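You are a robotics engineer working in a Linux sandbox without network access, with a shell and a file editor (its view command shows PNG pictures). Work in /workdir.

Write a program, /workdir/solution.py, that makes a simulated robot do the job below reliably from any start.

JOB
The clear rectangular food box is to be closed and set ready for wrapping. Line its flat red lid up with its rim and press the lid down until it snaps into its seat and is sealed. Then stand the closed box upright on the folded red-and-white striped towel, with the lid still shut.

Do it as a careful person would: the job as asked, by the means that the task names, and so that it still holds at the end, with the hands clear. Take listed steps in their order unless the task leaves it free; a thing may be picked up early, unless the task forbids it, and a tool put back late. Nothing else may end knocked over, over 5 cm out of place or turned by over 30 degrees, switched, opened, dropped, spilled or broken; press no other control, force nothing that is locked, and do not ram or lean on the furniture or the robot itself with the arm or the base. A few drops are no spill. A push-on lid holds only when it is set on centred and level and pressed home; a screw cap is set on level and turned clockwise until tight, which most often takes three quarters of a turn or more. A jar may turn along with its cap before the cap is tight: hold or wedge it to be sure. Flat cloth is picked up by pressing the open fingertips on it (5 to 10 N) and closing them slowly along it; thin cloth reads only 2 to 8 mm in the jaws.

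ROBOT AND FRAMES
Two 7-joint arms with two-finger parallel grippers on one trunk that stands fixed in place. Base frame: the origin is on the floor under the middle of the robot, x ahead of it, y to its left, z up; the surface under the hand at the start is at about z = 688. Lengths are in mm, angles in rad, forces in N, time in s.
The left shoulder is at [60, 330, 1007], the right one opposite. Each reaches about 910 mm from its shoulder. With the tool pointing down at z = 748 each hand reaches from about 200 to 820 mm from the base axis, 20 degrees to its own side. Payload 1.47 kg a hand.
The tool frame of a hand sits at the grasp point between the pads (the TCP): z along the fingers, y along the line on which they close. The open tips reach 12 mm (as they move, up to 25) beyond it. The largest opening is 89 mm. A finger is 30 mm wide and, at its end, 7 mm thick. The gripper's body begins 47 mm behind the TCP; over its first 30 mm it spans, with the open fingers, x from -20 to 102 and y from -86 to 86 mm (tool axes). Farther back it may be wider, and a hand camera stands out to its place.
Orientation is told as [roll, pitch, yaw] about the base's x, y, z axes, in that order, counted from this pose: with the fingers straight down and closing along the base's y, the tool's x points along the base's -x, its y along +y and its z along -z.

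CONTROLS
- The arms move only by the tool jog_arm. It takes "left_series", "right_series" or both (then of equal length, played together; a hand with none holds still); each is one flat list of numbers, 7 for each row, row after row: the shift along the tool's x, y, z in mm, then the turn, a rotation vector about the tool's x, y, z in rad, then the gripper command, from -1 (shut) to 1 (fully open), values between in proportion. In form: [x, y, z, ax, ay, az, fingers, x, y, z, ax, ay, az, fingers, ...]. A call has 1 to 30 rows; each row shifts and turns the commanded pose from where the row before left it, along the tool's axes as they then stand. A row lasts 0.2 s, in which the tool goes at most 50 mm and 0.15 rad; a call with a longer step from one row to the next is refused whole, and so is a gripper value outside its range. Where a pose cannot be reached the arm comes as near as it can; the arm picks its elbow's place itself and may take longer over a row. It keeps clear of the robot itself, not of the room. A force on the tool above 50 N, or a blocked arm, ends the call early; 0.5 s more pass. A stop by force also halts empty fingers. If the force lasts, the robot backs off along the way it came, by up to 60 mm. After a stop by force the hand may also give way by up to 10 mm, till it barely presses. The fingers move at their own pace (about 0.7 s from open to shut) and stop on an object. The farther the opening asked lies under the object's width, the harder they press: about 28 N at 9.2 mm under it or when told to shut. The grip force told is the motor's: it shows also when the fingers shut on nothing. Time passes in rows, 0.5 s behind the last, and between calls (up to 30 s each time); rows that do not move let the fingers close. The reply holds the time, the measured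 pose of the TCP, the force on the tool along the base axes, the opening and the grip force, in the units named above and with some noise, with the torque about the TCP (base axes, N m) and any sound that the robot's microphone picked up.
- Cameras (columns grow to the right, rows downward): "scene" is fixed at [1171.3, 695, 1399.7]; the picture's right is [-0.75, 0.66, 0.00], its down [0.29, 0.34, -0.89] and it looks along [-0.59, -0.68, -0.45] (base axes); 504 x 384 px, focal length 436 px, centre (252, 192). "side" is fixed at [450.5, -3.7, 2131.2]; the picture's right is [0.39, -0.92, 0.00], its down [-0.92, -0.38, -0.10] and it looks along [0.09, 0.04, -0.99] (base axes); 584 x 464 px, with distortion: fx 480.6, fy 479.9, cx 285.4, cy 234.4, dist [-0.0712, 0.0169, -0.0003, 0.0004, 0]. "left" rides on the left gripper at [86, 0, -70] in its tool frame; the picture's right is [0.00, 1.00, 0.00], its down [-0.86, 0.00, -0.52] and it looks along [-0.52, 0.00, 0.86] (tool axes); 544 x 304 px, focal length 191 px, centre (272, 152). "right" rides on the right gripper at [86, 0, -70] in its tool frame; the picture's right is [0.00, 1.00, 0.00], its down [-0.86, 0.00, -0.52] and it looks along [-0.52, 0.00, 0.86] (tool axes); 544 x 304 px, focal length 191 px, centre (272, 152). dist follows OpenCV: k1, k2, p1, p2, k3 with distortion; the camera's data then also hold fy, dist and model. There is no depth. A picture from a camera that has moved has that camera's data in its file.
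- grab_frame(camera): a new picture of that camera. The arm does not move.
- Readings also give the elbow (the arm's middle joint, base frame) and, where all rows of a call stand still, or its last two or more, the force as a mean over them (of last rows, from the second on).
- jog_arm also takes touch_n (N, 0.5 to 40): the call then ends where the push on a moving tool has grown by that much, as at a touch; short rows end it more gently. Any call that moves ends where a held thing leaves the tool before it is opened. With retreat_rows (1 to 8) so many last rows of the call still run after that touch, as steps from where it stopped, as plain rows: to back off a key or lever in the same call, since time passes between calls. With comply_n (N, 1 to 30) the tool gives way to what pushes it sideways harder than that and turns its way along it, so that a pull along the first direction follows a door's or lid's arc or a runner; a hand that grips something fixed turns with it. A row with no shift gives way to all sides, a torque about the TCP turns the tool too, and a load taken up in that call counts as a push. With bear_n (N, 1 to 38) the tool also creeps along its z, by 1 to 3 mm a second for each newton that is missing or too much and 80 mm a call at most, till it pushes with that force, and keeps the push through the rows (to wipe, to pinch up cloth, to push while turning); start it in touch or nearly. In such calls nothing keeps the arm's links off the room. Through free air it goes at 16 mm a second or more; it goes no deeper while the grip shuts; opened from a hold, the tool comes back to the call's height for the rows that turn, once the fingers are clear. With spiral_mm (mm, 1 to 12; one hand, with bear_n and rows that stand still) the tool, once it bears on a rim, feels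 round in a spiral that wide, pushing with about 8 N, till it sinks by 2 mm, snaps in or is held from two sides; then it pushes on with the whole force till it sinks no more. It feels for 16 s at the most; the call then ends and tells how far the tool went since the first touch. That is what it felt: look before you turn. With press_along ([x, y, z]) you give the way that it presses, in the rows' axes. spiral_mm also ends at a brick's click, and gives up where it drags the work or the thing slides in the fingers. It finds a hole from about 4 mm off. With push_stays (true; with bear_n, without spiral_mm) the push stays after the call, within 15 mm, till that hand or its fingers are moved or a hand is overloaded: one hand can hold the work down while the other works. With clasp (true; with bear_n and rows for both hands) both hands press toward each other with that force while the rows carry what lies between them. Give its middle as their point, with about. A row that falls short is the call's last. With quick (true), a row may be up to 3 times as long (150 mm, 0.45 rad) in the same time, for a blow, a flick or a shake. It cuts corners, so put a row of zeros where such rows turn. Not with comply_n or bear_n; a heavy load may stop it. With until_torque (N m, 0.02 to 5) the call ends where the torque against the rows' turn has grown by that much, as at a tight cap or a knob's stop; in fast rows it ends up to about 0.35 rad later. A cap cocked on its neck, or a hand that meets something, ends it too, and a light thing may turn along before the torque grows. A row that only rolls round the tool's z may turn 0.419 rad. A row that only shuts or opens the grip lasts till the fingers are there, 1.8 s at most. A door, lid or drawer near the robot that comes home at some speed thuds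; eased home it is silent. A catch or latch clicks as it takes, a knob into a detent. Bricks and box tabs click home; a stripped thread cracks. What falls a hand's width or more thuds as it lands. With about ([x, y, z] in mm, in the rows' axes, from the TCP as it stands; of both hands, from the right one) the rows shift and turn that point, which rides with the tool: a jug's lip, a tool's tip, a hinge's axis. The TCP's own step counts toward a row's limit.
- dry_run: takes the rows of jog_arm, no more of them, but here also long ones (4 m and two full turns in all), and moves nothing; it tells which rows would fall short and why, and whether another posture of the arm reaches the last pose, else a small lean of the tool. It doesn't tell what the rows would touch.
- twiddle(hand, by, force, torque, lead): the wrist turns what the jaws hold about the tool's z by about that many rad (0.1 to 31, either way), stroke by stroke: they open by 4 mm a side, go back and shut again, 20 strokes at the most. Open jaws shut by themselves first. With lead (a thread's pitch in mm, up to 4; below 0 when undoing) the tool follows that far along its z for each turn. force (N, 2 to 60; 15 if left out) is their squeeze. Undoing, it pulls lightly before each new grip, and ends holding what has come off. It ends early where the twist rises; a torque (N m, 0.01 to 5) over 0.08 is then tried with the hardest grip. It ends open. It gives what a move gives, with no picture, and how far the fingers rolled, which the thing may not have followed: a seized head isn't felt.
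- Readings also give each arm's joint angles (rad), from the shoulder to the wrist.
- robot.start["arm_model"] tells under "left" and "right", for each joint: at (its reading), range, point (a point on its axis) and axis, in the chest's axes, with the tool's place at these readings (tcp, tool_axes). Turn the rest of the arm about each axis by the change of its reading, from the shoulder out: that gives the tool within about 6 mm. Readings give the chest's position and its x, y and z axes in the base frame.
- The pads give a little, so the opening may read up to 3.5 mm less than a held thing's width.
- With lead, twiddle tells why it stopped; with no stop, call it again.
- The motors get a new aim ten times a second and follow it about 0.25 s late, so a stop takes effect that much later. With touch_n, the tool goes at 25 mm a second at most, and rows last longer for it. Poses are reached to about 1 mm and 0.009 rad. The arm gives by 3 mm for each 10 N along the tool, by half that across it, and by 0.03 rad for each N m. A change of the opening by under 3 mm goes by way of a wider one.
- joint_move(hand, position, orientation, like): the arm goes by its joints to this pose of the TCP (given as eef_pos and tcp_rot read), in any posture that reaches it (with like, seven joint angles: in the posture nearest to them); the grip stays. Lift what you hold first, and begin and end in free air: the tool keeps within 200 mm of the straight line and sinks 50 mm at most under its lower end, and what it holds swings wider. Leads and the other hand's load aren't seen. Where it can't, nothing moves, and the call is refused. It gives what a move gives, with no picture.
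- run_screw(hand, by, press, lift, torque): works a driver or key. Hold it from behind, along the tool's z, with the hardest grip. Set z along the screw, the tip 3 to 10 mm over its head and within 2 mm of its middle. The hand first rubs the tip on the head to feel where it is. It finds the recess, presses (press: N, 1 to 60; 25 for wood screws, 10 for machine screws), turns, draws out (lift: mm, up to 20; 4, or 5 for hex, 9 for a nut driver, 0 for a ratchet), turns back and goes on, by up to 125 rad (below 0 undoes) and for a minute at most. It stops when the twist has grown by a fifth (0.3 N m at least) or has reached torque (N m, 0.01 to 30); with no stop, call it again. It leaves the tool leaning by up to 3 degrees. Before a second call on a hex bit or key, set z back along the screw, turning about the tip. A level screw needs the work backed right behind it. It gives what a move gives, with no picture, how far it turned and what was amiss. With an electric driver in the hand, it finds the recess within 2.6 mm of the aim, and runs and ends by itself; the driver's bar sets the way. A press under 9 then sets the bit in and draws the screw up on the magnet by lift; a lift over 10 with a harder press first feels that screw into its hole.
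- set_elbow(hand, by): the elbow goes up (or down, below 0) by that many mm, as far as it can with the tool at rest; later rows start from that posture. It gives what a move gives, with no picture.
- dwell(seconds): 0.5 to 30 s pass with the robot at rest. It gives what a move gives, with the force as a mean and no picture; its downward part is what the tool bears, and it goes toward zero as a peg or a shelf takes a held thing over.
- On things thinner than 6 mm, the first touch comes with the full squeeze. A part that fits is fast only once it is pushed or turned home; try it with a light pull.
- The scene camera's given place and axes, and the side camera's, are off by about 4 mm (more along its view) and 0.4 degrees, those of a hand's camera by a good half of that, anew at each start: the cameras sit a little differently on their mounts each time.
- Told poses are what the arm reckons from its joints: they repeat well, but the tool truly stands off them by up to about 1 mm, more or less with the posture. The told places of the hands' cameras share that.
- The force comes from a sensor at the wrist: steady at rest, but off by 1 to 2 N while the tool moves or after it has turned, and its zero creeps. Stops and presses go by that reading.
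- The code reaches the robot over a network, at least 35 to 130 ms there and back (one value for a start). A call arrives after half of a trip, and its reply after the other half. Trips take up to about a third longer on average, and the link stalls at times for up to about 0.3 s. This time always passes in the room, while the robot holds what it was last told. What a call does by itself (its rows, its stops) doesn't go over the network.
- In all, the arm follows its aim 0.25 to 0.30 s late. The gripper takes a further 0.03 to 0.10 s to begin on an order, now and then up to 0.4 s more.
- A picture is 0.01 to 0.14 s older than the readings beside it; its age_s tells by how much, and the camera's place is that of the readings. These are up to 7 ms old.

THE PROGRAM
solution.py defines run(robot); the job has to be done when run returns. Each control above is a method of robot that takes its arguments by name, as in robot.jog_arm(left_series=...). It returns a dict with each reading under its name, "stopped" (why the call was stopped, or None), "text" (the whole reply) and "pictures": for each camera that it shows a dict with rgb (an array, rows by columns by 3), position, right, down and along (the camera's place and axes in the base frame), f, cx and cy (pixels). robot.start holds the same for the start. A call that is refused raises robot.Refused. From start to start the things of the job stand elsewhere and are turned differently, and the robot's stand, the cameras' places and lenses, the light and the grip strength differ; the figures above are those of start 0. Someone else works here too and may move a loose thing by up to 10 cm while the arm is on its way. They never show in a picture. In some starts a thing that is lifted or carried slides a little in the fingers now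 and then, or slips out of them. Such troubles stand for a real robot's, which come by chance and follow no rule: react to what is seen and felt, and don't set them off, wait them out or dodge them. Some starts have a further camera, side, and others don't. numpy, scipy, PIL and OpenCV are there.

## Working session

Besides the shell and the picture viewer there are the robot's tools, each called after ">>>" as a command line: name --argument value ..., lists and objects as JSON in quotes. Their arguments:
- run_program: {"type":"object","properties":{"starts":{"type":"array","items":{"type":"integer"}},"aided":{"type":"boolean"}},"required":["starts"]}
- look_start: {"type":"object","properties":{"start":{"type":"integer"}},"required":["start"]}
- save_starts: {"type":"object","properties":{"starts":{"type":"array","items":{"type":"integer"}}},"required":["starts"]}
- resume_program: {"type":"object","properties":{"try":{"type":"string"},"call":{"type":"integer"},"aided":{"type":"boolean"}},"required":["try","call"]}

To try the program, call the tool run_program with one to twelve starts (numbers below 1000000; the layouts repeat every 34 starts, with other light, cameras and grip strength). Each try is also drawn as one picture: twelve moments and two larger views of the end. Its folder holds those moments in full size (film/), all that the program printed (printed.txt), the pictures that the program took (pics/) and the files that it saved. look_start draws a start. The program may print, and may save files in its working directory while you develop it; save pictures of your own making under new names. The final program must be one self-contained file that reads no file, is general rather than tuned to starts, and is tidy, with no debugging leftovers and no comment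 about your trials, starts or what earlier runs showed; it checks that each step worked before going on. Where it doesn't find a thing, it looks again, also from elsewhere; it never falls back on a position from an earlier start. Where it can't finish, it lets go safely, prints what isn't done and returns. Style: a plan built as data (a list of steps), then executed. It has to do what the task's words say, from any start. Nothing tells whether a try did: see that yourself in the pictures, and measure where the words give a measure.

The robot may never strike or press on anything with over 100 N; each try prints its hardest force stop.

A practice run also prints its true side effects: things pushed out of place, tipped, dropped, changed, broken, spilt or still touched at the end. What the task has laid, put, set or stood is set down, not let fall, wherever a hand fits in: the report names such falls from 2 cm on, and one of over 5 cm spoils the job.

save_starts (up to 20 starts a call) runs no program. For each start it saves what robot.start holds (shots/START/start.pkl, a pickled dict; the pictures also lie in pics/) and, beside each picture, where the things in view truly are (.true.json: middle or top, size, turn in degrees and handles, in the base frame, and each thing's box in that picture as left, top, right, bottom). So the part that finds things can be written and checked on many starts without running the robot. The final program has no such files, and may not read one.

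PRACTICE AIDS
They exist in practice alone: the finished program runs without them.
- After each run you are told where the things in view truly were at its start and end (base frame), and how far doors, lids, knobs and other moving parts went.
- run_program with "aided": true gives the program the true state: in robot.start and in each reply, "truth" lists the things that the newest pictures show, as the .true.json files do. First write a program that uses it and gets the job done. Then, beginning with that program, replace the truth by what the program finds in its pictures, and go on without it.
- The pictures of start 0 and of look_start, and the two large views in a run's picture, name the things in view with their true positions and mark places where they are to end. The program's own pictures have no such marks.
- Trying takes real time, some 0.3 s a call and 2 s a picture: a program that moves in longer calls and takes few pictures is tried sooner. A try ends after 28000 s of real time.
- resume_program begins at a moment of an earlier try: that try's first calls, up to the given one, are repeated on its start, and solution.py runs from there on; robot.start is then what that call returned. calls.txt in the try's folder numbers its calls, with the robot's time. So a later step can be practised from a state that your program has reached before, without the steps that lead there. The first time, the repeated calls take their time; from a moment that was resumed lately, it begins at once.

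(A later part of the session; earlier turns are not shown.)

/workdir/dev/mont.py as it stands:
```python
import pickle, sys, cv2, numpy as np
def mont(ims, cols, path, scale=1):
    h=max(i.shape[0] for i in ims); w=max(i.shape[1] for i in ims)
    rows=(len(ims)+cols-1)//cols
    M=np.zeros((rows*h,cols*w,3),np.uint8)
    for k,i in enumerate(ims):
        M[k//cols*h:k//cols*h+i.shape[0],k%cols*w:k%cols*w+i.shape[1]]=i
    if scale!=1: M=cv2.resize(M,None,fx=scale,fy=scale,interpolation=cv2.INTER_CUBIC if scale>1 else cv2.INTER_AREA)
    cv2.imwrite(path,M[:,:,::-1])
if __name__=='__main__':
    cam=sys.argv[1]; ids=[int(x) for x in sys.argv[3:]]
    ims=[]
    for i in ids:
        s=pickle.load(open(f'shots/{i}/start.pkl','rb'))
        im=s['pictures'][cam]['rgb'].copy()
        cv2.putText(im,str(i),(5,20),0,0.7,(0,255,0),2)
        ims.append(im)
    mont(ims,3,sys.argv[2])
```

View /workdir/dev/c1.png

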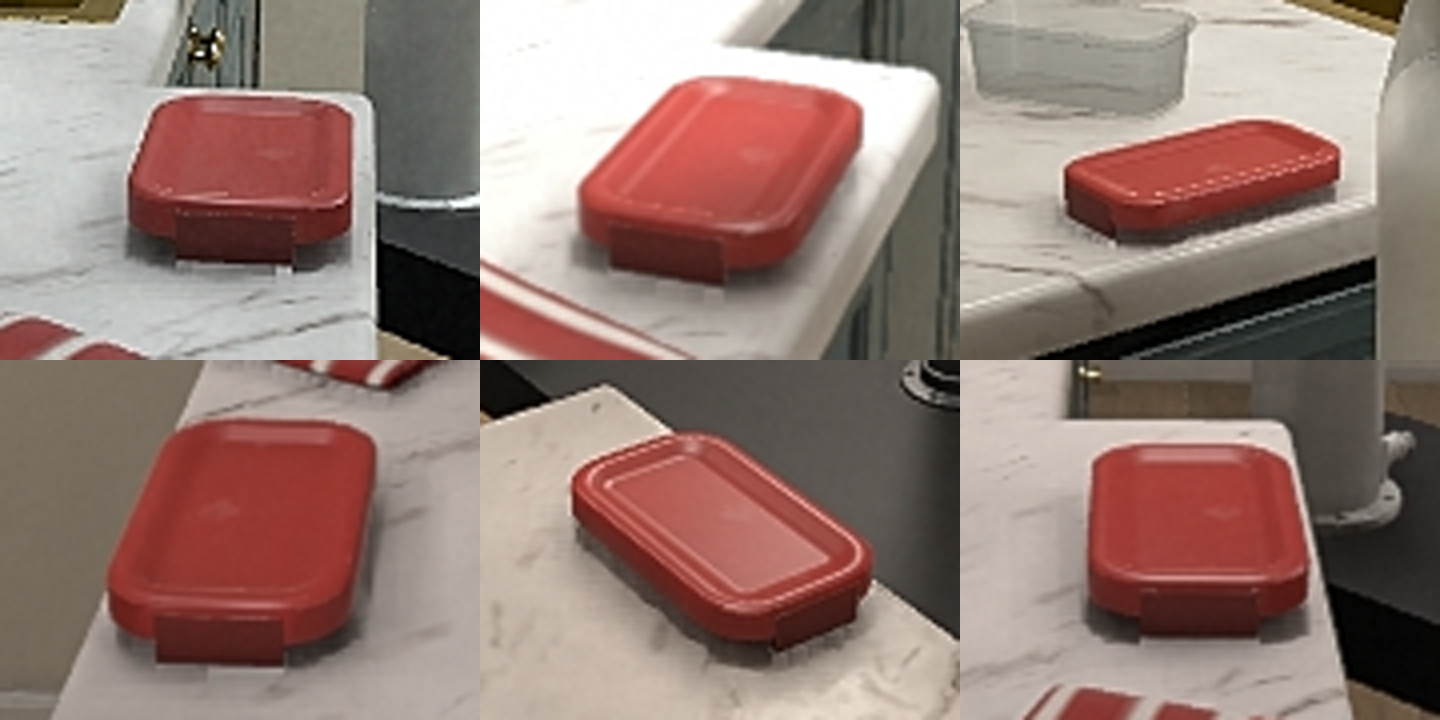

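View /workdir/dev/c2.png

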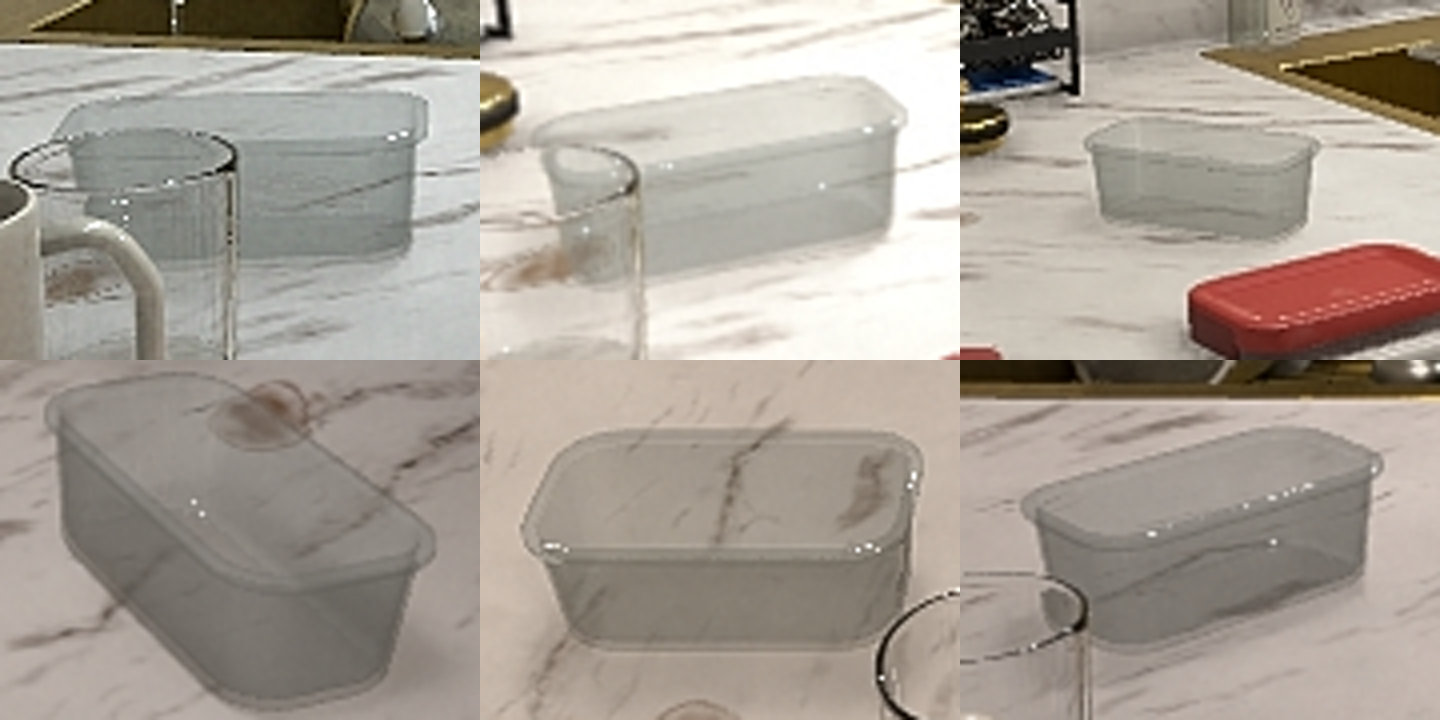

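```bash
cd /workdir; cat > dev/lib.py <<'E'
import math, pickle
import numpy as np
from scipy.spatial.transform import Rotation as Rot
np.set_printoptions(precision=2, suppress=True, linewidth=160)
R0 = np.diag([-1.0, 1.0, -1.0])
Z = np.array([0, 0, 1.0])
def rz(a): return Rot.from_rotvec([0, 0, a]).as_matrix()
def unit(v): v = np.asarray(v, float); return v / np.linalg.norm(v)
def down(yaw): return rz(yaw) @ R0
def frame(z, x):
    z = unit(z); x = np.asarray(x, float); x = unit(x - z * (x @ z))
    return np.column_stack([x, np.cross(z, x), z])
def hd(a): return np.array([math.cos(a), math.sin(a), 0.0])
class Bot:
    def __init__(s, robot):
        s.r = robot; s.last = dict(robot.start); s.grip = {}; s.pics = []
        for h in ('left', 'right'):
            s.grip[h] = 1.0 if s.last.get(h + '_width', 89) > 85 else -1.0
        s.truth = {}
        s.take(robot.start)
    def take(s, rep):
        s.last.update(rep)
        for t in rep.get('truth', []) or []:
            s.truth[t['name']] = t
        return rep
    def pose(s, h):
        return np.array(s.last[h + '_eef_pos'], float), Rot.from_euler('xyz', s.last[h + '_tcp_rot']).as_matrix() @ R0
    def rows(s, h, way, grip=None, step=40, turn=0.13):
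        p, R = s.pose(h); out = []
        g = s.grip[h] if grip is None else grip
        for p1, R1 in way:
            p1 = np.asarray(p1, float); R1 = R if R1 is None else R1
            w = Rot.from_matrix(R.T @ R1).as_rotvec()
            n = max(1, math.ceil(np.linalg.norm(p1 - p) / step), math.ceil(np.linalg.norm(w) / turn))
            d = (p1 - p) / n; dR = Rot.from_rotvec(w / n).as_matrix()
            for k in range(n):
                out.append([*(R.T @ d), *(w / n), g]); R = R @ dR
            p = p1
        return out
    def jog(s, h, rows, **kw):
        for k in range(0, len(rows), 30):
            rep = s.take(s.r.jog_arm(**{h + '_series': [float(x) for r in rows[k:k + 30] for x in r]}, **kw))
            s.grip[h] = rows[-1][6]
            if rep['stopped']: break
        return rep
    def move(s, h, p, R=None, grip=None, step=40, turn=0.13, **kw):
        rep = s.jog(h, s.rows(h, [(p, R)], grip, step, turn), **kw)
        s.show(h, 'move to %s' % np.round(p, 1), rep)
        return rep
    def shift(s, h, d, **kw):
        return s.move(h, s.pose(h)[0] + np.asarray(d, float), **kw)
    def fingers(s, h, w, n=2):
        rep = s.jog(h, [[0] * 6 + [max(-1, min(1, w / 44.5 - 1))]] * n)
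        s.show(h, 'fingers %s' % w, rep)
        return rep
    def show(s, h, what, rep):
        l = s.last
        print(h, what, '->', l[h + '_eef_pos'], l[h + '_tcp_rot'], 'F', l[h + '_wrist_force'], 'T', l[h + '_torque'], 'w', l[h + '_width'], l[h + '_gripper_force'], 'stop:', rep['stopped'], 't', l['clock'])
        for ln in rep['text'].split('\n'):
            if not ln.startswith(('left_', 'right_', 'chest', 'clock')): print('      |', ln[:300])
    def pic(s, cam):
        rep = s.take(s.r.grab_frame(camera=cam))
        return rep['pictures'][cam]
    def tell(s):
        for n in ('lid', 'food box', 'folded tea towel'):
            t = s.truth.get(n)
            if t: print('   TRUE', n, t['centre'], t['yaw'], t['tilt'], t['foot_top_z'], {k: v for k, v in t.items() if k not in ('name', 'centre', 'yaw', 'tilt', 'foot_top_z', 'size', 'box')})
E
cat > dev/mk.sh <<'E'
#!/bin/bash
cat /workdir/dev/lib.py "$@" > /workdir/solution.py
E
chmod +x dev/mk.sh
cat > dev/e1.py <<'E'
def run(robot):
    b = Bot(robot)
    print(type(robot.start['truth']), robot.start['truth'][:1])
    b.tell()
    lid = b.truth['lid']; c = np.array(lid['centre']); a = math.radians(lid['yaw'])
    u = hd(a); v = hd(a + math.pi / 2)
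    h = 'left'
    R = down(-math.pi / 4)
    rep = b.move(h, c + [0, 0, 120], R)
    print(rep['text'], list(rep['pictures']))
    b.pic('left')
    b.move(h, c + [0, 0, 50], R)
    b.pic('left')
    b.fingers(h, 0)
    # the fingers' 30 mm width lies across the lid here
    for name, off in [('centre', 0 * u), ('u50', 50 * u), ('u62', 62 * u), ('u68', 68 * u), ('u74', 74 * u), ('u82', 82 * u), ('counter', 120 * v)]:
        b.move(h, c + off + [0, 0, 42], R)
        print(name)
        b.move(h, c + off + [0, 0, -5], R, step=2, touch_n=2)
        b.shift(h, [0, 0, 15])
    b.move(h, c + [0, 0, 150], R)
    b.pic('scene'); b.tell()
E
dev/mk.sh dev/e1.py
```

```text
(no output)
```

>>> run_program --starts '[0]' --aided true

```text
start 0: the program ran to its end; ended at 37 s after 28 calls; force stops 0; side effects: none; picture: runs/002_start0/film.png
truly, at the start (base frame, mm): food box middle [733.0, -213.0, 940.0], turned 54.0 degrees; folded tea towel middle [832.0, 224.0, 918.0], turned -174.0 degrees; spray head middle [264.0, -825.0, 1159.0], slid to -0.0 (shut 0.0, open 70.0); tap spout middle [357.0, -920.0, 1256.0], turned to -0.0 degrees (shut 0.0, open 75.0); lid middle [516.0, -21.0, 928.0], turned -135.0 degrees; soap pump middle [693.0, -762.0, 1092.0], slid to -0.0 (shut 0.0, open 13.0); steel pot middle [278.0, -659.0, 764.0], turned -135.0 degrees; mug middle [410.0, -645.0, 772.0], turned -94.0 degrees; tap lever middle [361.0, -1034.0, 1049.0], turned to 0.0 degrees (shut 0.0, open 32.0); hand soap bottle middle [696.0, -762.0, 992.0], turned -123.0 degrees; tall cut glass middle [531.0, -616.0, 785.0], turned -123.0 degrees
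truly, at the end (base frame, mm): food box middle [733.0, -213.0, 940.0], turned 54.0 degrees; folded tea towel middle [832.0, 224.0, 918.0], turned -174.0 degrees; lid middle [517.0, -22.0, 928.0], turned -135.0 degrees; spray head middle [264.0, -825.0, 1159.0], slid to -0.0 (shut 0.0, open 70.0); tap spout middle [357.0, -920.0, 1256.0], turned to -0.0 degrees (shut 0.0, open 75.0); tumbler middle [849.0, -49.0, 956.0], turned -135.0 degrees; wide unit top drawer middle [699.0, -74.0, 729.0], slid to 0.0 (shut 0.0, open 420.0); soap pump middle [693.0, -762.0, 1092.0], slid to -0.0 (shut 0.0, open 13.0); steel pot middle [278.0, -659.0, 764.0], turned -135.0 degrees; mug middle [410.0, -645.0, 772.0], turned -94.0 degrees; tap lever middle [361.0, -1034.0, 1049.0], turned to 0.0 degrees (shut 0.0, open 32.0); mug middle [929.0, 26.0, 965.0], turned 165.0 degrees; hand soap bottle middle [696.0, -762.0, 992.0], turned -123.0 degrees; tall cut glass middle [531.0, -616.0, 785.0], turned -123.0 degrees
truly, parts that move: spray head slides from 0 (shut) to 70 (open) mm: -0 at the start, -0 to -0 on the way, -0 at the end; tap spout turns from 0 (shut) to 75 (open) degrees: -0 at the start, -0 to -0 on the way, -0 at the end; soap pump slides from 0 (shut) to 13 (open) mm: -0 at the start, -0 to -0 on the way, -0 at the end; tap lever turns from 0 (shut) to 32 (open) degrees: 0 at the start, 0 to 0 on the way, 0 at the end; wide unit top drawer slides from 0 (shut) to 420 (open) mm: 0 at the start, 0 to 0 on the way, 0 at the end
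] [0.0, 0.0, -0.782] F [0.1, -0.1, 0.3] T [0.0, 0.02, 0.01] w 0.0 23.2 stop: None t 25.6
      | left joints allow a turn about the tool's z of: [0.524, -6.109]
u82
left move to [458. -79. 923.] -> [458.2, -79.2, 960.8] [0.0, 0.0, -0.782] F [0.4, 0.0, 0.5] T [-0.03, 0.02, 0.0] w 0.0 22.9 stop: stopped in row 7 (left hand): the force on the tool changed by as much as was asked; the commanded pose now lies on the row's line, as far along as the tool got t 27.6
      | left joints allow a turn about the tool's z of: [0.524, -6.283]
      | stopped in row 7 (left hand): the force on the tool changed by as much as was asked; the commanded pose now lies on the row's line, as far along as the tool got
left move to [458.2 -79.2 975.8] -> [458.8, -78.7, 975.1] [0.0, 0.002, -0.78] F [0.4, 0.0, 0.0] T [0.02, 0.04, -0.01] w 0.0 22.5 stop: None t 28.4
      | left joints allow a turn about the tool's z of: [0.524, -6.109]
left move to [ 600.9 -105.9  970. ] -> [591.1, -104.8, 971.0] [-0.004, 0.0, -0.789] F [-0.5, -0.1, 0.3] T [0.02, -0.08, -0.01] w 0.0 22.5 stop: None t 29.8
      | left hand out of reach, approached as far as the arm can: row 4 (row 4: joint 7 at its end (1 is at the shoulder); short by 9.0 mm and 0.0 rad)
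      | left joints allow a turn about the tool's z of: [0.0, -6.283]
counter
left move to [ 600.9 -105.9  923. ] -> [599.7, -105.2, 934.1] [0.003, 0.0, -0.785] F [-0.4, 0.2, 0.6] T [0.0, -0.01, 0.0] w 0.0 22.4 stop: stopped in row 22 (left hand): the force on the tool changed by as much as was asked; the commanded pose now lies on the row's line, as far along as the tool got t 34.7
      | left joints allow a turn about the tool's z of: [0.0, -6.283]
      | stopped in row 22 (left hand): the force on the tool changed by as much as was asked; the commanded pose now lies on the row's line, as far along as the tool got
left move to [ 599.7 -105.2  949.1] -> [598.4, -105.6, 948.5] [0.003, 0.0, -0.785] F [0.0, 0.0, 0.0] T [0.0, -0.01, 0.0] w 0.0 22.9 stop: None t 35.6
      | left joints allow a turn about the tool's z of: [0.0, -6.283]
left move to [ 516.  -21. 1078.] -> [516.2, -21.3, 1077.9] [0.006, -0.001, -0.784] F [0.1, 0.4, 0.4] T [-0.05, 0.01, 0.0] w 0.0 23.0 stop: None t 37.2
      | left joints allow a turn about the tool's z of: [0.175, -6.283]
   TRUE lid [517.0, -22.0, 928.0] -135.0 0 [920.0, 937.0] {}
   TRUE food box [733.0, -213.0, 940.0] 54.0 0 [910.0, 971.0] {}
   TRUE folded tea towel [832.0, 224.0, 918.0] -174.0 0 [909.0, 927.0] {}
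```

```bash
cd /workdir; ls runs/002_start0 runs/002_start0/pics; grep -v "joints allow" runs/002_start0/printed.txt | grep -v "| stopped" | cut -c1-190; cat runs/002_start0/calls.txt | head
```

```text
runs/002_start0:
calls.txt
film
film.png
pics
printed.txt
solution.py

runs/002_start0/pics:
000_left.json
000_left.png
000_right.json
000_right.png
000_scene.json
000_scene.png
000_side.json
000_side.png
002_left.json
002_left.png
004_left.json
004_left.png
034_scene.json
034_scene.png
<class 'list'> [{'name': 'food box', 'centre': [733.0, -213.0, 940.0], 'size': [162.0, 90.0, 61.0], 'yaw': 54.0, 'tilt': 0, 'foot_top_z': [910.0, 971.0]}]
   TRUE lid [516.0, -21.0, 928.0] -135.0 0 [920.0, 937.0] {}
   TRUE food box [733.0, -213.0, 940.0] 54.0 0 [910.0, 971.0] {}
   TRUE folded tea towel [832.0, 224.0, 918.0] -174.0 0 [909.0, 927.0] {}
left move to [ 516.  -21. 1048.] -> [517.1, -20.9, 1047.6] [0.0, -0.004, -0.782] F [-0.3, 0.4, 0.2] T [-0.07, -0.06, -0.02] w 88.8 0.1 stop: None t 2.6
clock: 2.6
left_eef_pos: [517.1, -20.9, 1047.6]
left_tcp_rot: [0.0, -0.004, -0.782]
left_wrist_force: [-0.3, 0.4, 0.2]
left_torque: [-0.07, -0.06, -0.02]
left_width: 88.8
left_gripper_force: 0.1
left_joint angles: [0.033, 0.469, 0.855, 1.347, -0.349, 1.477, -3.058]
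left_elbow: [221.8, 284.9, 1253.0]
right_eef_pos: [331.1, -625.5, 1206.4]
right_tcp_rot: [0.0, 0.0, 0.0]
right_wrist_force: [0.3, 0.0, -0.2]
right_torque: [0.0, 0.04, 0.01]
right_width: 88.8
right_gripper_force: 0.1
right_joint angles: [-0.436, -0.166, -0.333, 1.511, -0.056, 1.785, 2.363]
right_elbow: [53.1, -345.9, 1304.1]
chest position: [0.1, 0.1, 1006.9]
chest axes: [[1.0, 0.0, 0.0], [0.0, 1.0, 0.0], [0.0, 0.0, 1.0]] []
left move to [516. -21. 978.] -> [515.7, -20.8, 978.3] [0.0, 0.005, -0.789] F [-0.4, 0.1, 0.9] T [-0.03, -0.09, -0.02] w 88.8 0.1 stop: None t 3.9
left fingers 0 -> [515.5, -20.8, 978.1] [0.0, 0.005, -0.789] F [-0.6, 0.1, 0.8] T [-0.02, -0.1, -0.03] w 0.0 22.5 stop: None t 5.5
left move to [516. -21. 970.] -> [515.4, -21.5, 970.1] [0.0, 0.002, -0.784] F [-0.6, 0.2, 0.8] T [-0.04, -0.09, -0.02] w 0.0 22.9 stop: None t 6.5
centre
left move to [516. -21. 923.] -> [516.0, -21.0, 956.9] [0.0, 0.002, -0.784] F [0.0, 0.4, 0.7] T [-0.02, 0.04, 0.0] w 0.0 22.3 stop: stopped in row 9 (left hand): the force on the tool change
left move to [516.  -21.  971.9] -> [516.0, -20.6, 971.5] [0.0, 0.0, -0.784] F [0.2, -0.3, -0.3] T [0.04, 0.02, -0.01] w 0.0 22.9 stop: None t 9.7
left move to [480.6 -56.4 970. ] -> [480.6, -56.7, 970.2] [0.002, 0.002, -0.784] F [0.6, -0.1, -0.1] T [0.02, 0.09, 0.0] w 0.0 22.7 stop: None t 10.7
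u50
left move to [480.6 -56.4 923. ] -> [480.6, -57.1, 957.0] [0.0, 0.002, -0.784] F [-0.2, 0.2, 0.6] T [-0.02, -0.04, 0.01] w 0.0 21.4 stop: stopped in row 9 (left hand): the force on the tool 
left move to [480.6 -57.1 972. ] -> [481.0, -56.5, 971.9] [0.0, 0.002, -0.782] F [0.0, 0.3, -0.2] T [-0.04, -0.01, 0.0] w 0.0 22.3 stop: None t 13.8
left move to [472.2 -64.8 970. ] -> [472.4, -64.8, 969.5] [0.0, 0.002, -0.79] F [0.1, 0.2, -0.4] T [-0.04, 0.01, 0.0] w 0.0 22.2 stop: None t 14.6
u62
left move to [472.2 -64.8 923. ] -> [472.2, -65.2, 956.7] [0.0, 0.002, -0.79] F [0.0, 0.2, 0.6] T [-0.02, 0.01, 0.0] w 0.0 22.0 stop: stopped in row 9 (left hand): the force on the tool chan
left move to [472.2 -65.2 971.7] -> [471.7, -64.7, 971.8] [0.0, 0.0, -0.79] F [0.1, 0.4, -0.2] T [-0.06, 0.02, 0.0] w 0.0 22.5 stop: None t 17.8
left move to [467.9 -69.1 970. ] -> [468.6, -68.9, 969.6] [0.0, 0.002, -0.78] F [0.3, 0.3, 0.0] T [-0.04, 0.05, 0.0] w 0.0 22.9 stop: None t 18.6
u68
left move to [467.9 -69.1 923. ] -> [468.0, -69.2, 960.6] [0.0, 0.002, -0.782] F [-0.3, -0.1, 0.2] T [0.03, -0.05, 0.01] w 0.0 22.9 stop: stopped in row 7 (left hand): the force on the tool 
left move to [468.  -69.2 975.6] -> [467.8, -69.1, 975.2] [0.0, 0.002, -0.782] F [0.0, -0.3, 0.1] T [0.05, 0.0, 0.0] w 0.0 22.7 stop: None t 21.4
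left move to [463.7 -73.3 970. ] -> [463.8, -73.0, 970.3] [0.002, -0.007, -0.791] F [-0.1, 0.0, -0.4] T [0.01, -0.02, 0.01] w 0.0 22.8 stop: None t 22.2
u74
left move to [463.7 -73.3 923. ] -> [464.0, -73.6, 960.9] [0.0, -0.007, -0.791] F [0.2, 0.0, 1.3] T [-0.01, 0.04, 0.01] w 0.0 22.7 stop: stopped in row 6 (left hand): the force on the tool c
left move to [464.  -73.6 975.9] -> [463.9, -73.2, 975.1] [0.0, -0.007, -0.789] F [0.2, 0.1, 0.4] T [-0.02, 0.02, 0.0] w 0.0 22.9 stop: None t 24.9
left move to [458. -79. 970.] -> [457.9, -79.1, 970.2] [0.0, 0.0, -0.782] F [0.1, -0.1, 0.3] T [0.0, 0.02, 0.01] w 0.0 23.2 stop: None t 25.6
u82
left move to [458. -79. 923.] -> [458.2, -79.2, 960.8] [0.0, 0.0, -0.782] F [0.4, 0.0, 0.5] T [-0.03, 0.02, 0.0] w 0.0 22.9 stop: stopped in row 7 (left hand): the force on the tool changed 
left move to [458.2 -79.2 975.8] -> [458.8, -78.7, 975.1] [0.0, 0.002, -0.78] F [0.4, 0.0, 0.0] T [0.02, 0.04, -0.01] w 0.0 22.5 stop: None t 28.4
left move to [ 600.9 -105.9  970. ] -> [591.1, -104.8, 971.0] [-0.004, 0.0, -0.789] F [-0.5, -0.1, 0.3] T [0.02, -0.08, -0.01] w 0.0 22.5 stop: None t 29.8
      | left hand out of reach, approached as far as the arm can: row 4 (row 4: joint 7 at its end (1 is at the shoulder); short by 9.0 mm and 0.0 rad)
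counter
left move to [ 600.9 -105.9  923. ] -> [599.7, -105.2, 934.1] [0.003, 0.0, -0.785] F [-0.4, 0.2, 0.6] T [0.0, -0.01, 0.0] w 0.0 22.4 stop: stopped in row 22 (left hand): the force on the too
left move to [ 599.7 -105.2  949.1] -> [598.4, -105.6, 948.5] [0.003, 0.0, -0.785] F [0.0, 0.0, 0.0] T [0.0, -0.01, 0.0] w 0.0 22.9 stop: None t 35.6
left move to [ 516.  -21. 1078.] -> [516.2, -21.3, 1077.9] [0.006, -0.001, -0.784] F [0.1, 0.4, 0.4] T [-0.05, 0.01, 0.0] w 0.0 23.0 stop: None t 37.2
   TRUE lid [517.0, -22.0, 928.0] -135.0 0 [920.0, 937.0] {}
   TRUE food box [733.0, -213.0, 940.0] 54.0 0 [910.0, 971.0] {}
   TRUE folded tea towel [832.0, 224.0, 918.0] -174.0 0 [909.0, 927.0] {}
1 2.6 s jog_arm
2 2.6 s grab_frame
3 3.9 s jog_arm
4 3.9 s grab_frame
5 5.5 s jog_arm
6 6.5 s jog_arm
7 8.9 s jog_arm
8 9.7 s jog_arm
9 10.7 s jog_arm
10 13.0 s jog_arm
```

View /workdir/runs/002_start0/film.png

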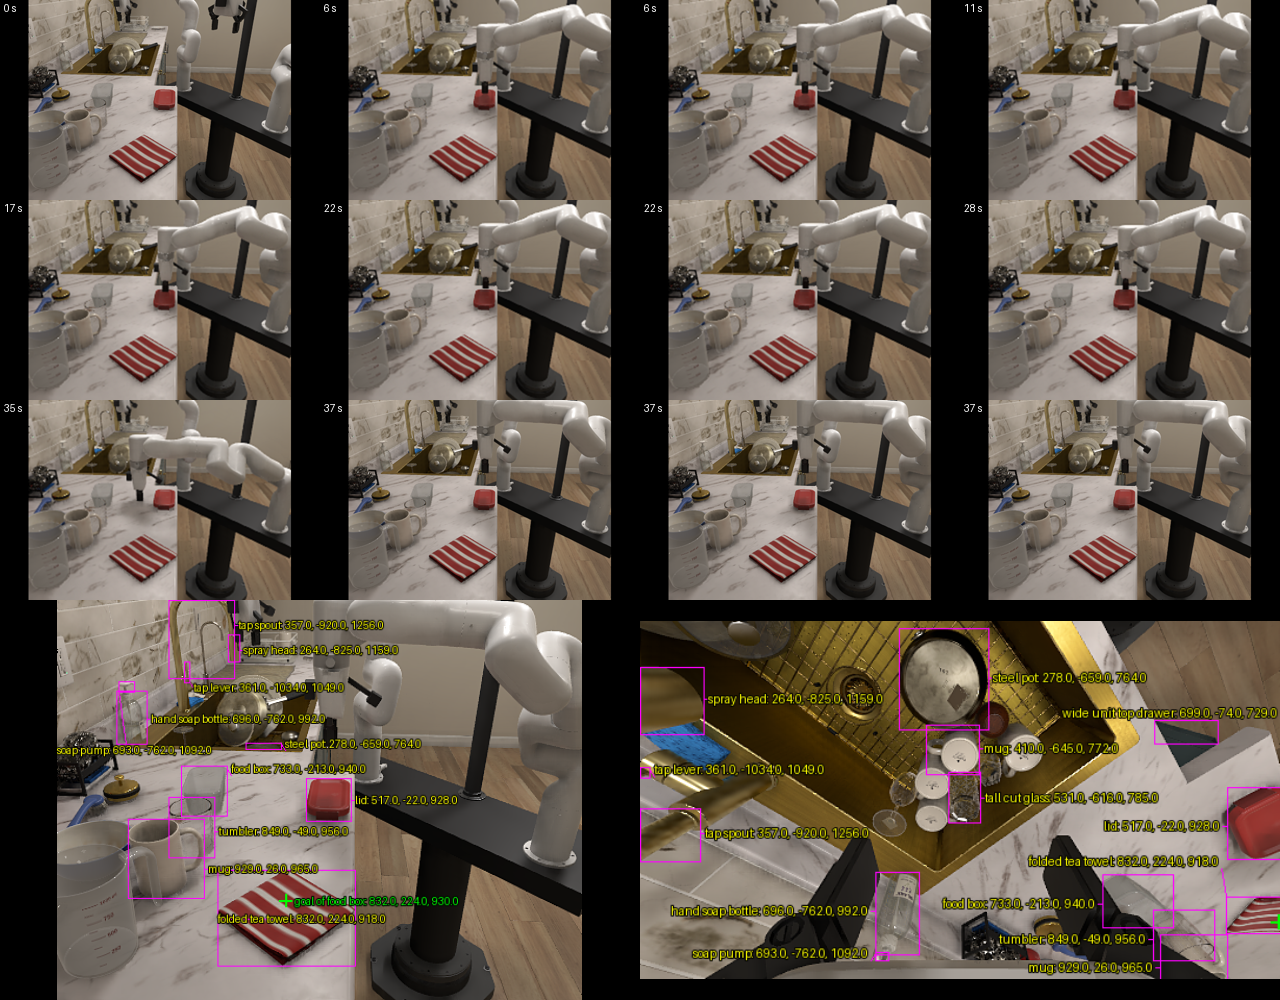

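```bash
cd /workdir; python3 -c "
import cv2,numpy as np
a=[cv2.resize(cv2.imread('runs/002_start0/pics/%s_left.png'%n),None,fx=2,fy=2,interpolation=cv2.INTER_CUBIC) for n in ('002','004')]
cv2.imwrite('dev/v.png',np.vstack(a))"
```

```text
(no output)
```

View /workdir/dev/v.png

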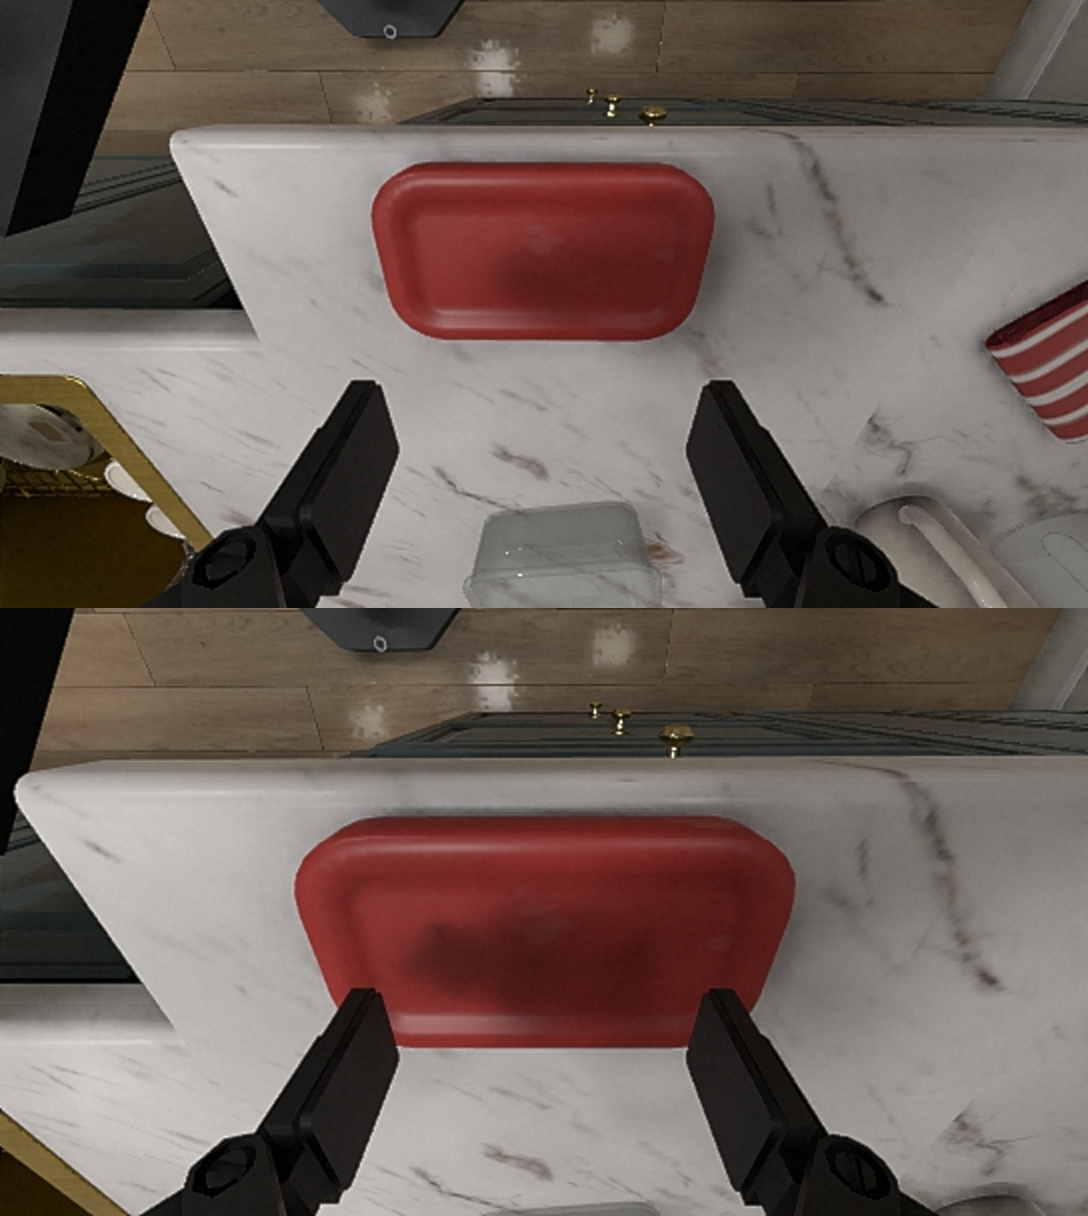

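```bash
cd /workdir; python3 - <<'E'
s=open('dev/lib.py').read()
s=s.replace("""'stop:', rep['stopped'], 't', l['clock'])""","""'STOP' if rep['stopped'] else '', 't', l['clock'])""")
s=s.replace("""if not ln.startswith(('left_', 'right_', 'chest', 'clock')): print""","""if not ln.startswith(('left_', 'right_', 'chest', 'clock')) and 'joints allow' not in ln and 'as much as was asked' not in ln: print""")
open('dev/lib.py','w').write(s)
E
cat > dev/e2.py <<'E'
def run(robot):
    b = Bot(robot)
    lid = b.truth['lid']; c = np.array(lid['centre']); a = math.radians(lid['yaw'])
    u = hd(a); v = hd(a + math.pi / 2)
    h = 'left'
    R = down(math.pi / 4)
    b.move(h, c + [0, 0, 120], R)
    b.fingers(h, 0)
    for d in [24, 26, 27, 28, 29, 30, 31, 32, 34, 52, 54, 55, 56, 57]:
        b.move(h, c - d * v + [0, 0, 37], R)
        b.move(h, c - d * v + [0, 0, 24], R, step=1, touch_n=1.5)
        p = b.pose(h)[0]
        print('PROFILE', d, -(p - c) @ v, p[2] - 24.2)
        b.shift(h, [0, 0, 10])
    b.move(h, c + [0, 0, 80], R)
    b.pic('left'); b.tell()
    c = np.array(b.truth['lid']['centre'])
    b.fingers(h, 28)
    b.move(h, c - 42.5 * v + [0, 0, 40], R)
    b.move(h, c - 42.5 * v + [0, 0, 20], R, step=1, touch_n=1.5)
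    b.shift(h, [0, 0, 0.7])
    b.pic('left')
    b.fingers(h, 0)
    b.pic('left'); b.tell()
    b.shift(h, [0, 0, 15], step=4)
    b.pic('left'); b.pic('scene'); b.tell()
    b.shift(h, [0, 0, 60], step=10)
    print(robot.dwell(seconds=3)['text'])
    b.pic('left'); b.pic('scene'); b.tell()
E
dev/mk.sh dev/e2.py
```

```text
(no output)
```

>>> run_program --starts '[0]' --aided true

```text
start 0: the program ran to its end; ended at 82 s after 60 calls; force stops 0; side effects: food box/cap is still touched; picture: runs/003_start0/film.png
truly, at the start (base frame, mm): food box middle [733.0, -213.0, 940.0], turned 54.0 degrees; folded tea towel middle [832.0, 224.0, 918.0], turned -174.0 degrees; spray head middle [264.0, -825.0, 1159.0], slid to -0.0 (shut 0.0, open 70.0); tap spout middle [357.0, -920.0, 1256.0], turned to -0.0 degrees (shut 0.0, open 75.0); lid middle [516.0, -21.0, 928.0], turned -135.0 degrees; soap pump middle [693.0, -762.0, 1092.0], slid to -0.0 (shut 0.0, open 13.0); steel pot middle [278.0, -659.0, 764.0], turned -135.0 degrees; mug middle [410.0, -645.0, 772.0], turned -94.0 degrees; tap lever middle [361.0, -1034.0, 1049.0], turned to 0.0 degrees (shut 0.0, open 32.0); hand soap bottle middle [696.0, -762.0, 992.0], turned -123.0 degrees; tall cut glass middle [531.0, -616.0, 785.0], turned -123.0 degrees
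truly, at the end (base frame, mm): food box middle [733.0, -213.0, 940.0], turned 54.0 degrees; folded tea towel middle [832.0, 224.0, 918.0], turned -174.0 degrees; lid middle [523.0, -28.0, 1003.0], turned -135.0 degrees; spray head middle [264.0, -825.0, 1159.0], slid to -0.0 (shut 0.0, open 70.0); tap spout middle [357.0, -920.0, 1256.0], turned to -0.0 degrees (shut 0.0, open 75.0); tumbler middle [849.0, -49.0, 956.0], turned -135.0 degrees; wide unit top drawer middle [699.0, -74.0, 729.0], slid to 0.0 (shut 0.0, open 420.0); soap pump middle [693.0, -762.0, 1092.0], slid to -0.0 (shut 0.0, open 13.0); steel pot middle [278.0, -659.0, 764.0], turned -135.0 degrees; mug middle [410.0, -645.0, 772.0], turned -94.0 degrees; tap lever middle [361.0, -1034.0, 1049.0], turned to 0.0 degrees (shut 0.0, open 32.0); hand soap bottle middle [696.0, -762.0, 992.0], turned -123.0 degrees; tall cut glass middle [531.0, -616.0, 785.0], turned -123.0 degrees
truly, parts that move: spray head slides from 0 (shut) to 70 (open) mm: -0 at the start, -0 to -0 on the way, -0 at the end; tap spout turns from 0 (shut) to 75 (open) degrees: -0 at the start, -0 to -0 on the way, -0 at the end; soap pump slides from 0 (shut) to 13 (open) mm: -0 at the start, -0 to -0 on the way, -0 at the end; tap lever turns from 0 (shut) to 32 (open) degrees: 0 at the start, 0 to 0 on the way, 0 at the end; wide unit top drawer slides from 0 (shut) to 420 (open) mm: 0 at the start, 0 to 0 on the way, 0 at the end
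66.8
   TRUE lid [522.0, -28.0, 928.0] -135.0 0 [920.0, 937.0] {}
   TRUE food box [733.0, -213.0, 940.0] 54.0 0 [910.0, 971.0] {}
   TRUE folded tea towel [832.0, 224.0, 918.0] -174.0 0 [909.0, 927.0] {}
left fingers 28 -> [515.6, -21.0, 1008.3] [-0.002, 0.0, 0.777] F [-0.2, 0.0, 0.0] T [0.0, -0.03, 0.0] w 28.0 0.1  t 68.2
left move to [491.9   2.1 968. ] -> [491.6, 1.2, 969.5] [-0.005, 0.0, 0.785] F [-0.5, -0.2, 0.3] T [0.02, -0.07, -0.01] w 28.0 0.0  t 69.2
left move to [491.9   2.1 948. ] -> [491.5, 1.4, 957.4] [-0.002, 0.0, 0.786] F [0.0, 0.0, 0.2] T [0.03, 0.02, 0.0] w 28.0 0.2 STOP t 72.5
left move to [491.5   1.4 958.1] -> [491.7, 1.5, 958.4] [-0.002, 0.0, 0.786] F [0.2, 0.0, 0.0] T [0.01, 0.04, 0.01] w 28.0 0.1  t 73.3
left fingers 0 -> [491.8, 1.4, 958.7] [-0.002, 0.0, 0.786] F [0.3, 0.1, 0.5] T [-0.03, 0.04, 0.0] w 12.0 27.8  t 74.8
   TRUE lid [523.0, -28.0, 928.0] -135.0 0 [920.0, 937.0] {}
   TRUE food box [733.0, -213.0, 940.0] 54.0 0 [910.0, 971.0] {}
   TRUE folded tea towel [832.0, 224.0, 918.0] -174.0 0 [909.0, 927.0] {}
left move to [491.8   1.4 973.7] -> [491.6, 0.9, 973.4] [-0.002, 0.0, 0.786] F [0.1, 0.6, -0.5] T [-0.08, 0.03, 0.0] w 12.0 28.3  t 76.2
   TRUE lid [523.0, -29.0, 943.0] -135.0 0 [935.0, 951.0] {}
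   TRUE food box [733.0, -213.0, 940.0] 54.0 0 [910.0, 971.0] {}
   TRUE folded tea towel [832.0, 224.0, 918.0] -174.0 0 [909.0, 927.0] {}
left move to [ 491.6    0.9 1033.4] -> [492.3, 1.6, 1033.2] [0.005, 0.0, 0.785] F [0.0, 0.0, -0.3] T [0.01, 0.01, 0.0] w 12.0 28.3  t 78.3
clock: 81.9
left_eef_pos: [492.2, 1.6, 1033.3]
left_tcp_rot: [0.005, 0.0, 0.785]
left_wrist_force: [0.4, 0.2, -0.3]
left_mean force: [0.2, 0.11, -0.39]
left_torque: [-0.02, 0.06, 0.0]
left_width: 12.0
left_gripper_force: 27.7
left_joint angles: [0.73, 0.229, -0.091, 1.567, 0.021, 1.353, -1.719]
left_elbow: [151.0, 255.9, 1281.0]
right_eef_pos: [331.2, -625.3, 1206.3]
right_tcp_rot: [0.0, 0.0, 0.002]
right_wrist_force: [-0.1, 0.1, 0.3]
right_mean force: [-0.18, 0.05, 0.24]
right_torque: [-0.02, -0.02, -0.01]
right_width: 88.8
right_gripper_force: 0.1
right_joint angles: [-0.436, -0.166, -0.333, 1.511, -0.056, 1.785, 2.363]
right_elbow: [53.1, -345.9, 1304.1]
chest position: [-0.0, 0.1, 1006.9]
chest axes: [[1.0, 0.0, 0.0], [0.0, 1.0, 0.0], [0.0, 0.0, 1.0]]
   TRUE lid [523.0, -28.0, 1003.0] -135.0 0 [994.0, 1011.0] {}
   TRUE food box [733.0, -213.0, 940.0] 54.0 0 [910.0, 971.0] {}
   TRUE folded tea towel [832.0, 224.0, 918.0] -174.0 0 [909.0, 927.0] {}
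```

```bash
cd /workdir; grep PROFILE runs/003_start0/printed.txt; ls runs/003_start0/pics/*.png; cat > dev/view.py <<'E'
import sys, cv2, numpy as np
sys.path.insert(0,'/workdir/dev')
from mont import mont
# view.py cols scale files...
ims=[cv2.imread(f)[:,:,::-1].copy() for f in sys.argv[3:]]
for im,f in zip(ims,sys.argv[3:]): cv2.putText(im,f.split('/')[-1][:-4],(3,12),0,0.4,(0,255,0),1)
mont(ims,int(sys.argv[1]),'/workdir/dev/v.png',float(sys.argv[2]))
E
python3 dev/view.py 2 1.4 $(ls runs/003_start0/pics/*.png | tail -6)
```

```text
PROFILE 24 24.465894629054528 932.9
PROFILE 26 26.021529547664965 932.9
PROFILE 27 26.304372260139566 932.8
PROFILE 28 27.577164466275367 933.0
PROFILE 29 28.142849891224593 932.8
PROFILE 30 29.415642097360383 932.6999999999999
PROFILE 31 30.759144981614803 935.1999999999999
PROFILE 32 32.73904396893717 936.5
PROFILE 34 33.728993462598325 936.5999999999999
PROFILE 52 51.54808434849932 926.5999999999999
PROFILE 54 55.01290757631342 928.0999999999999
PROFILE 55 55.93214639185591 926.1999999999999
PROFILE 56 54.80077554195742 927.0999999999999
PROFILE 57 56.2856997824492 927.3
runs/003_start0/pics/000_left.png
runs/003_start0/pics/000_right.png
runs/003_start0/pics/000_scene.png
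runs/003_start0/pics/000_side.png
runs/003_start0/pics/057_left.png
runs/003_start0/pics/063_left.png
runs/003_start0/pics/065_left.png
runs/003_start0/pics/067_left.png
runs/003_start0/pics/068_scene.png
runs/003_start0/pics/072_left.png
runs/003_start0/pics/073_scene.png
```

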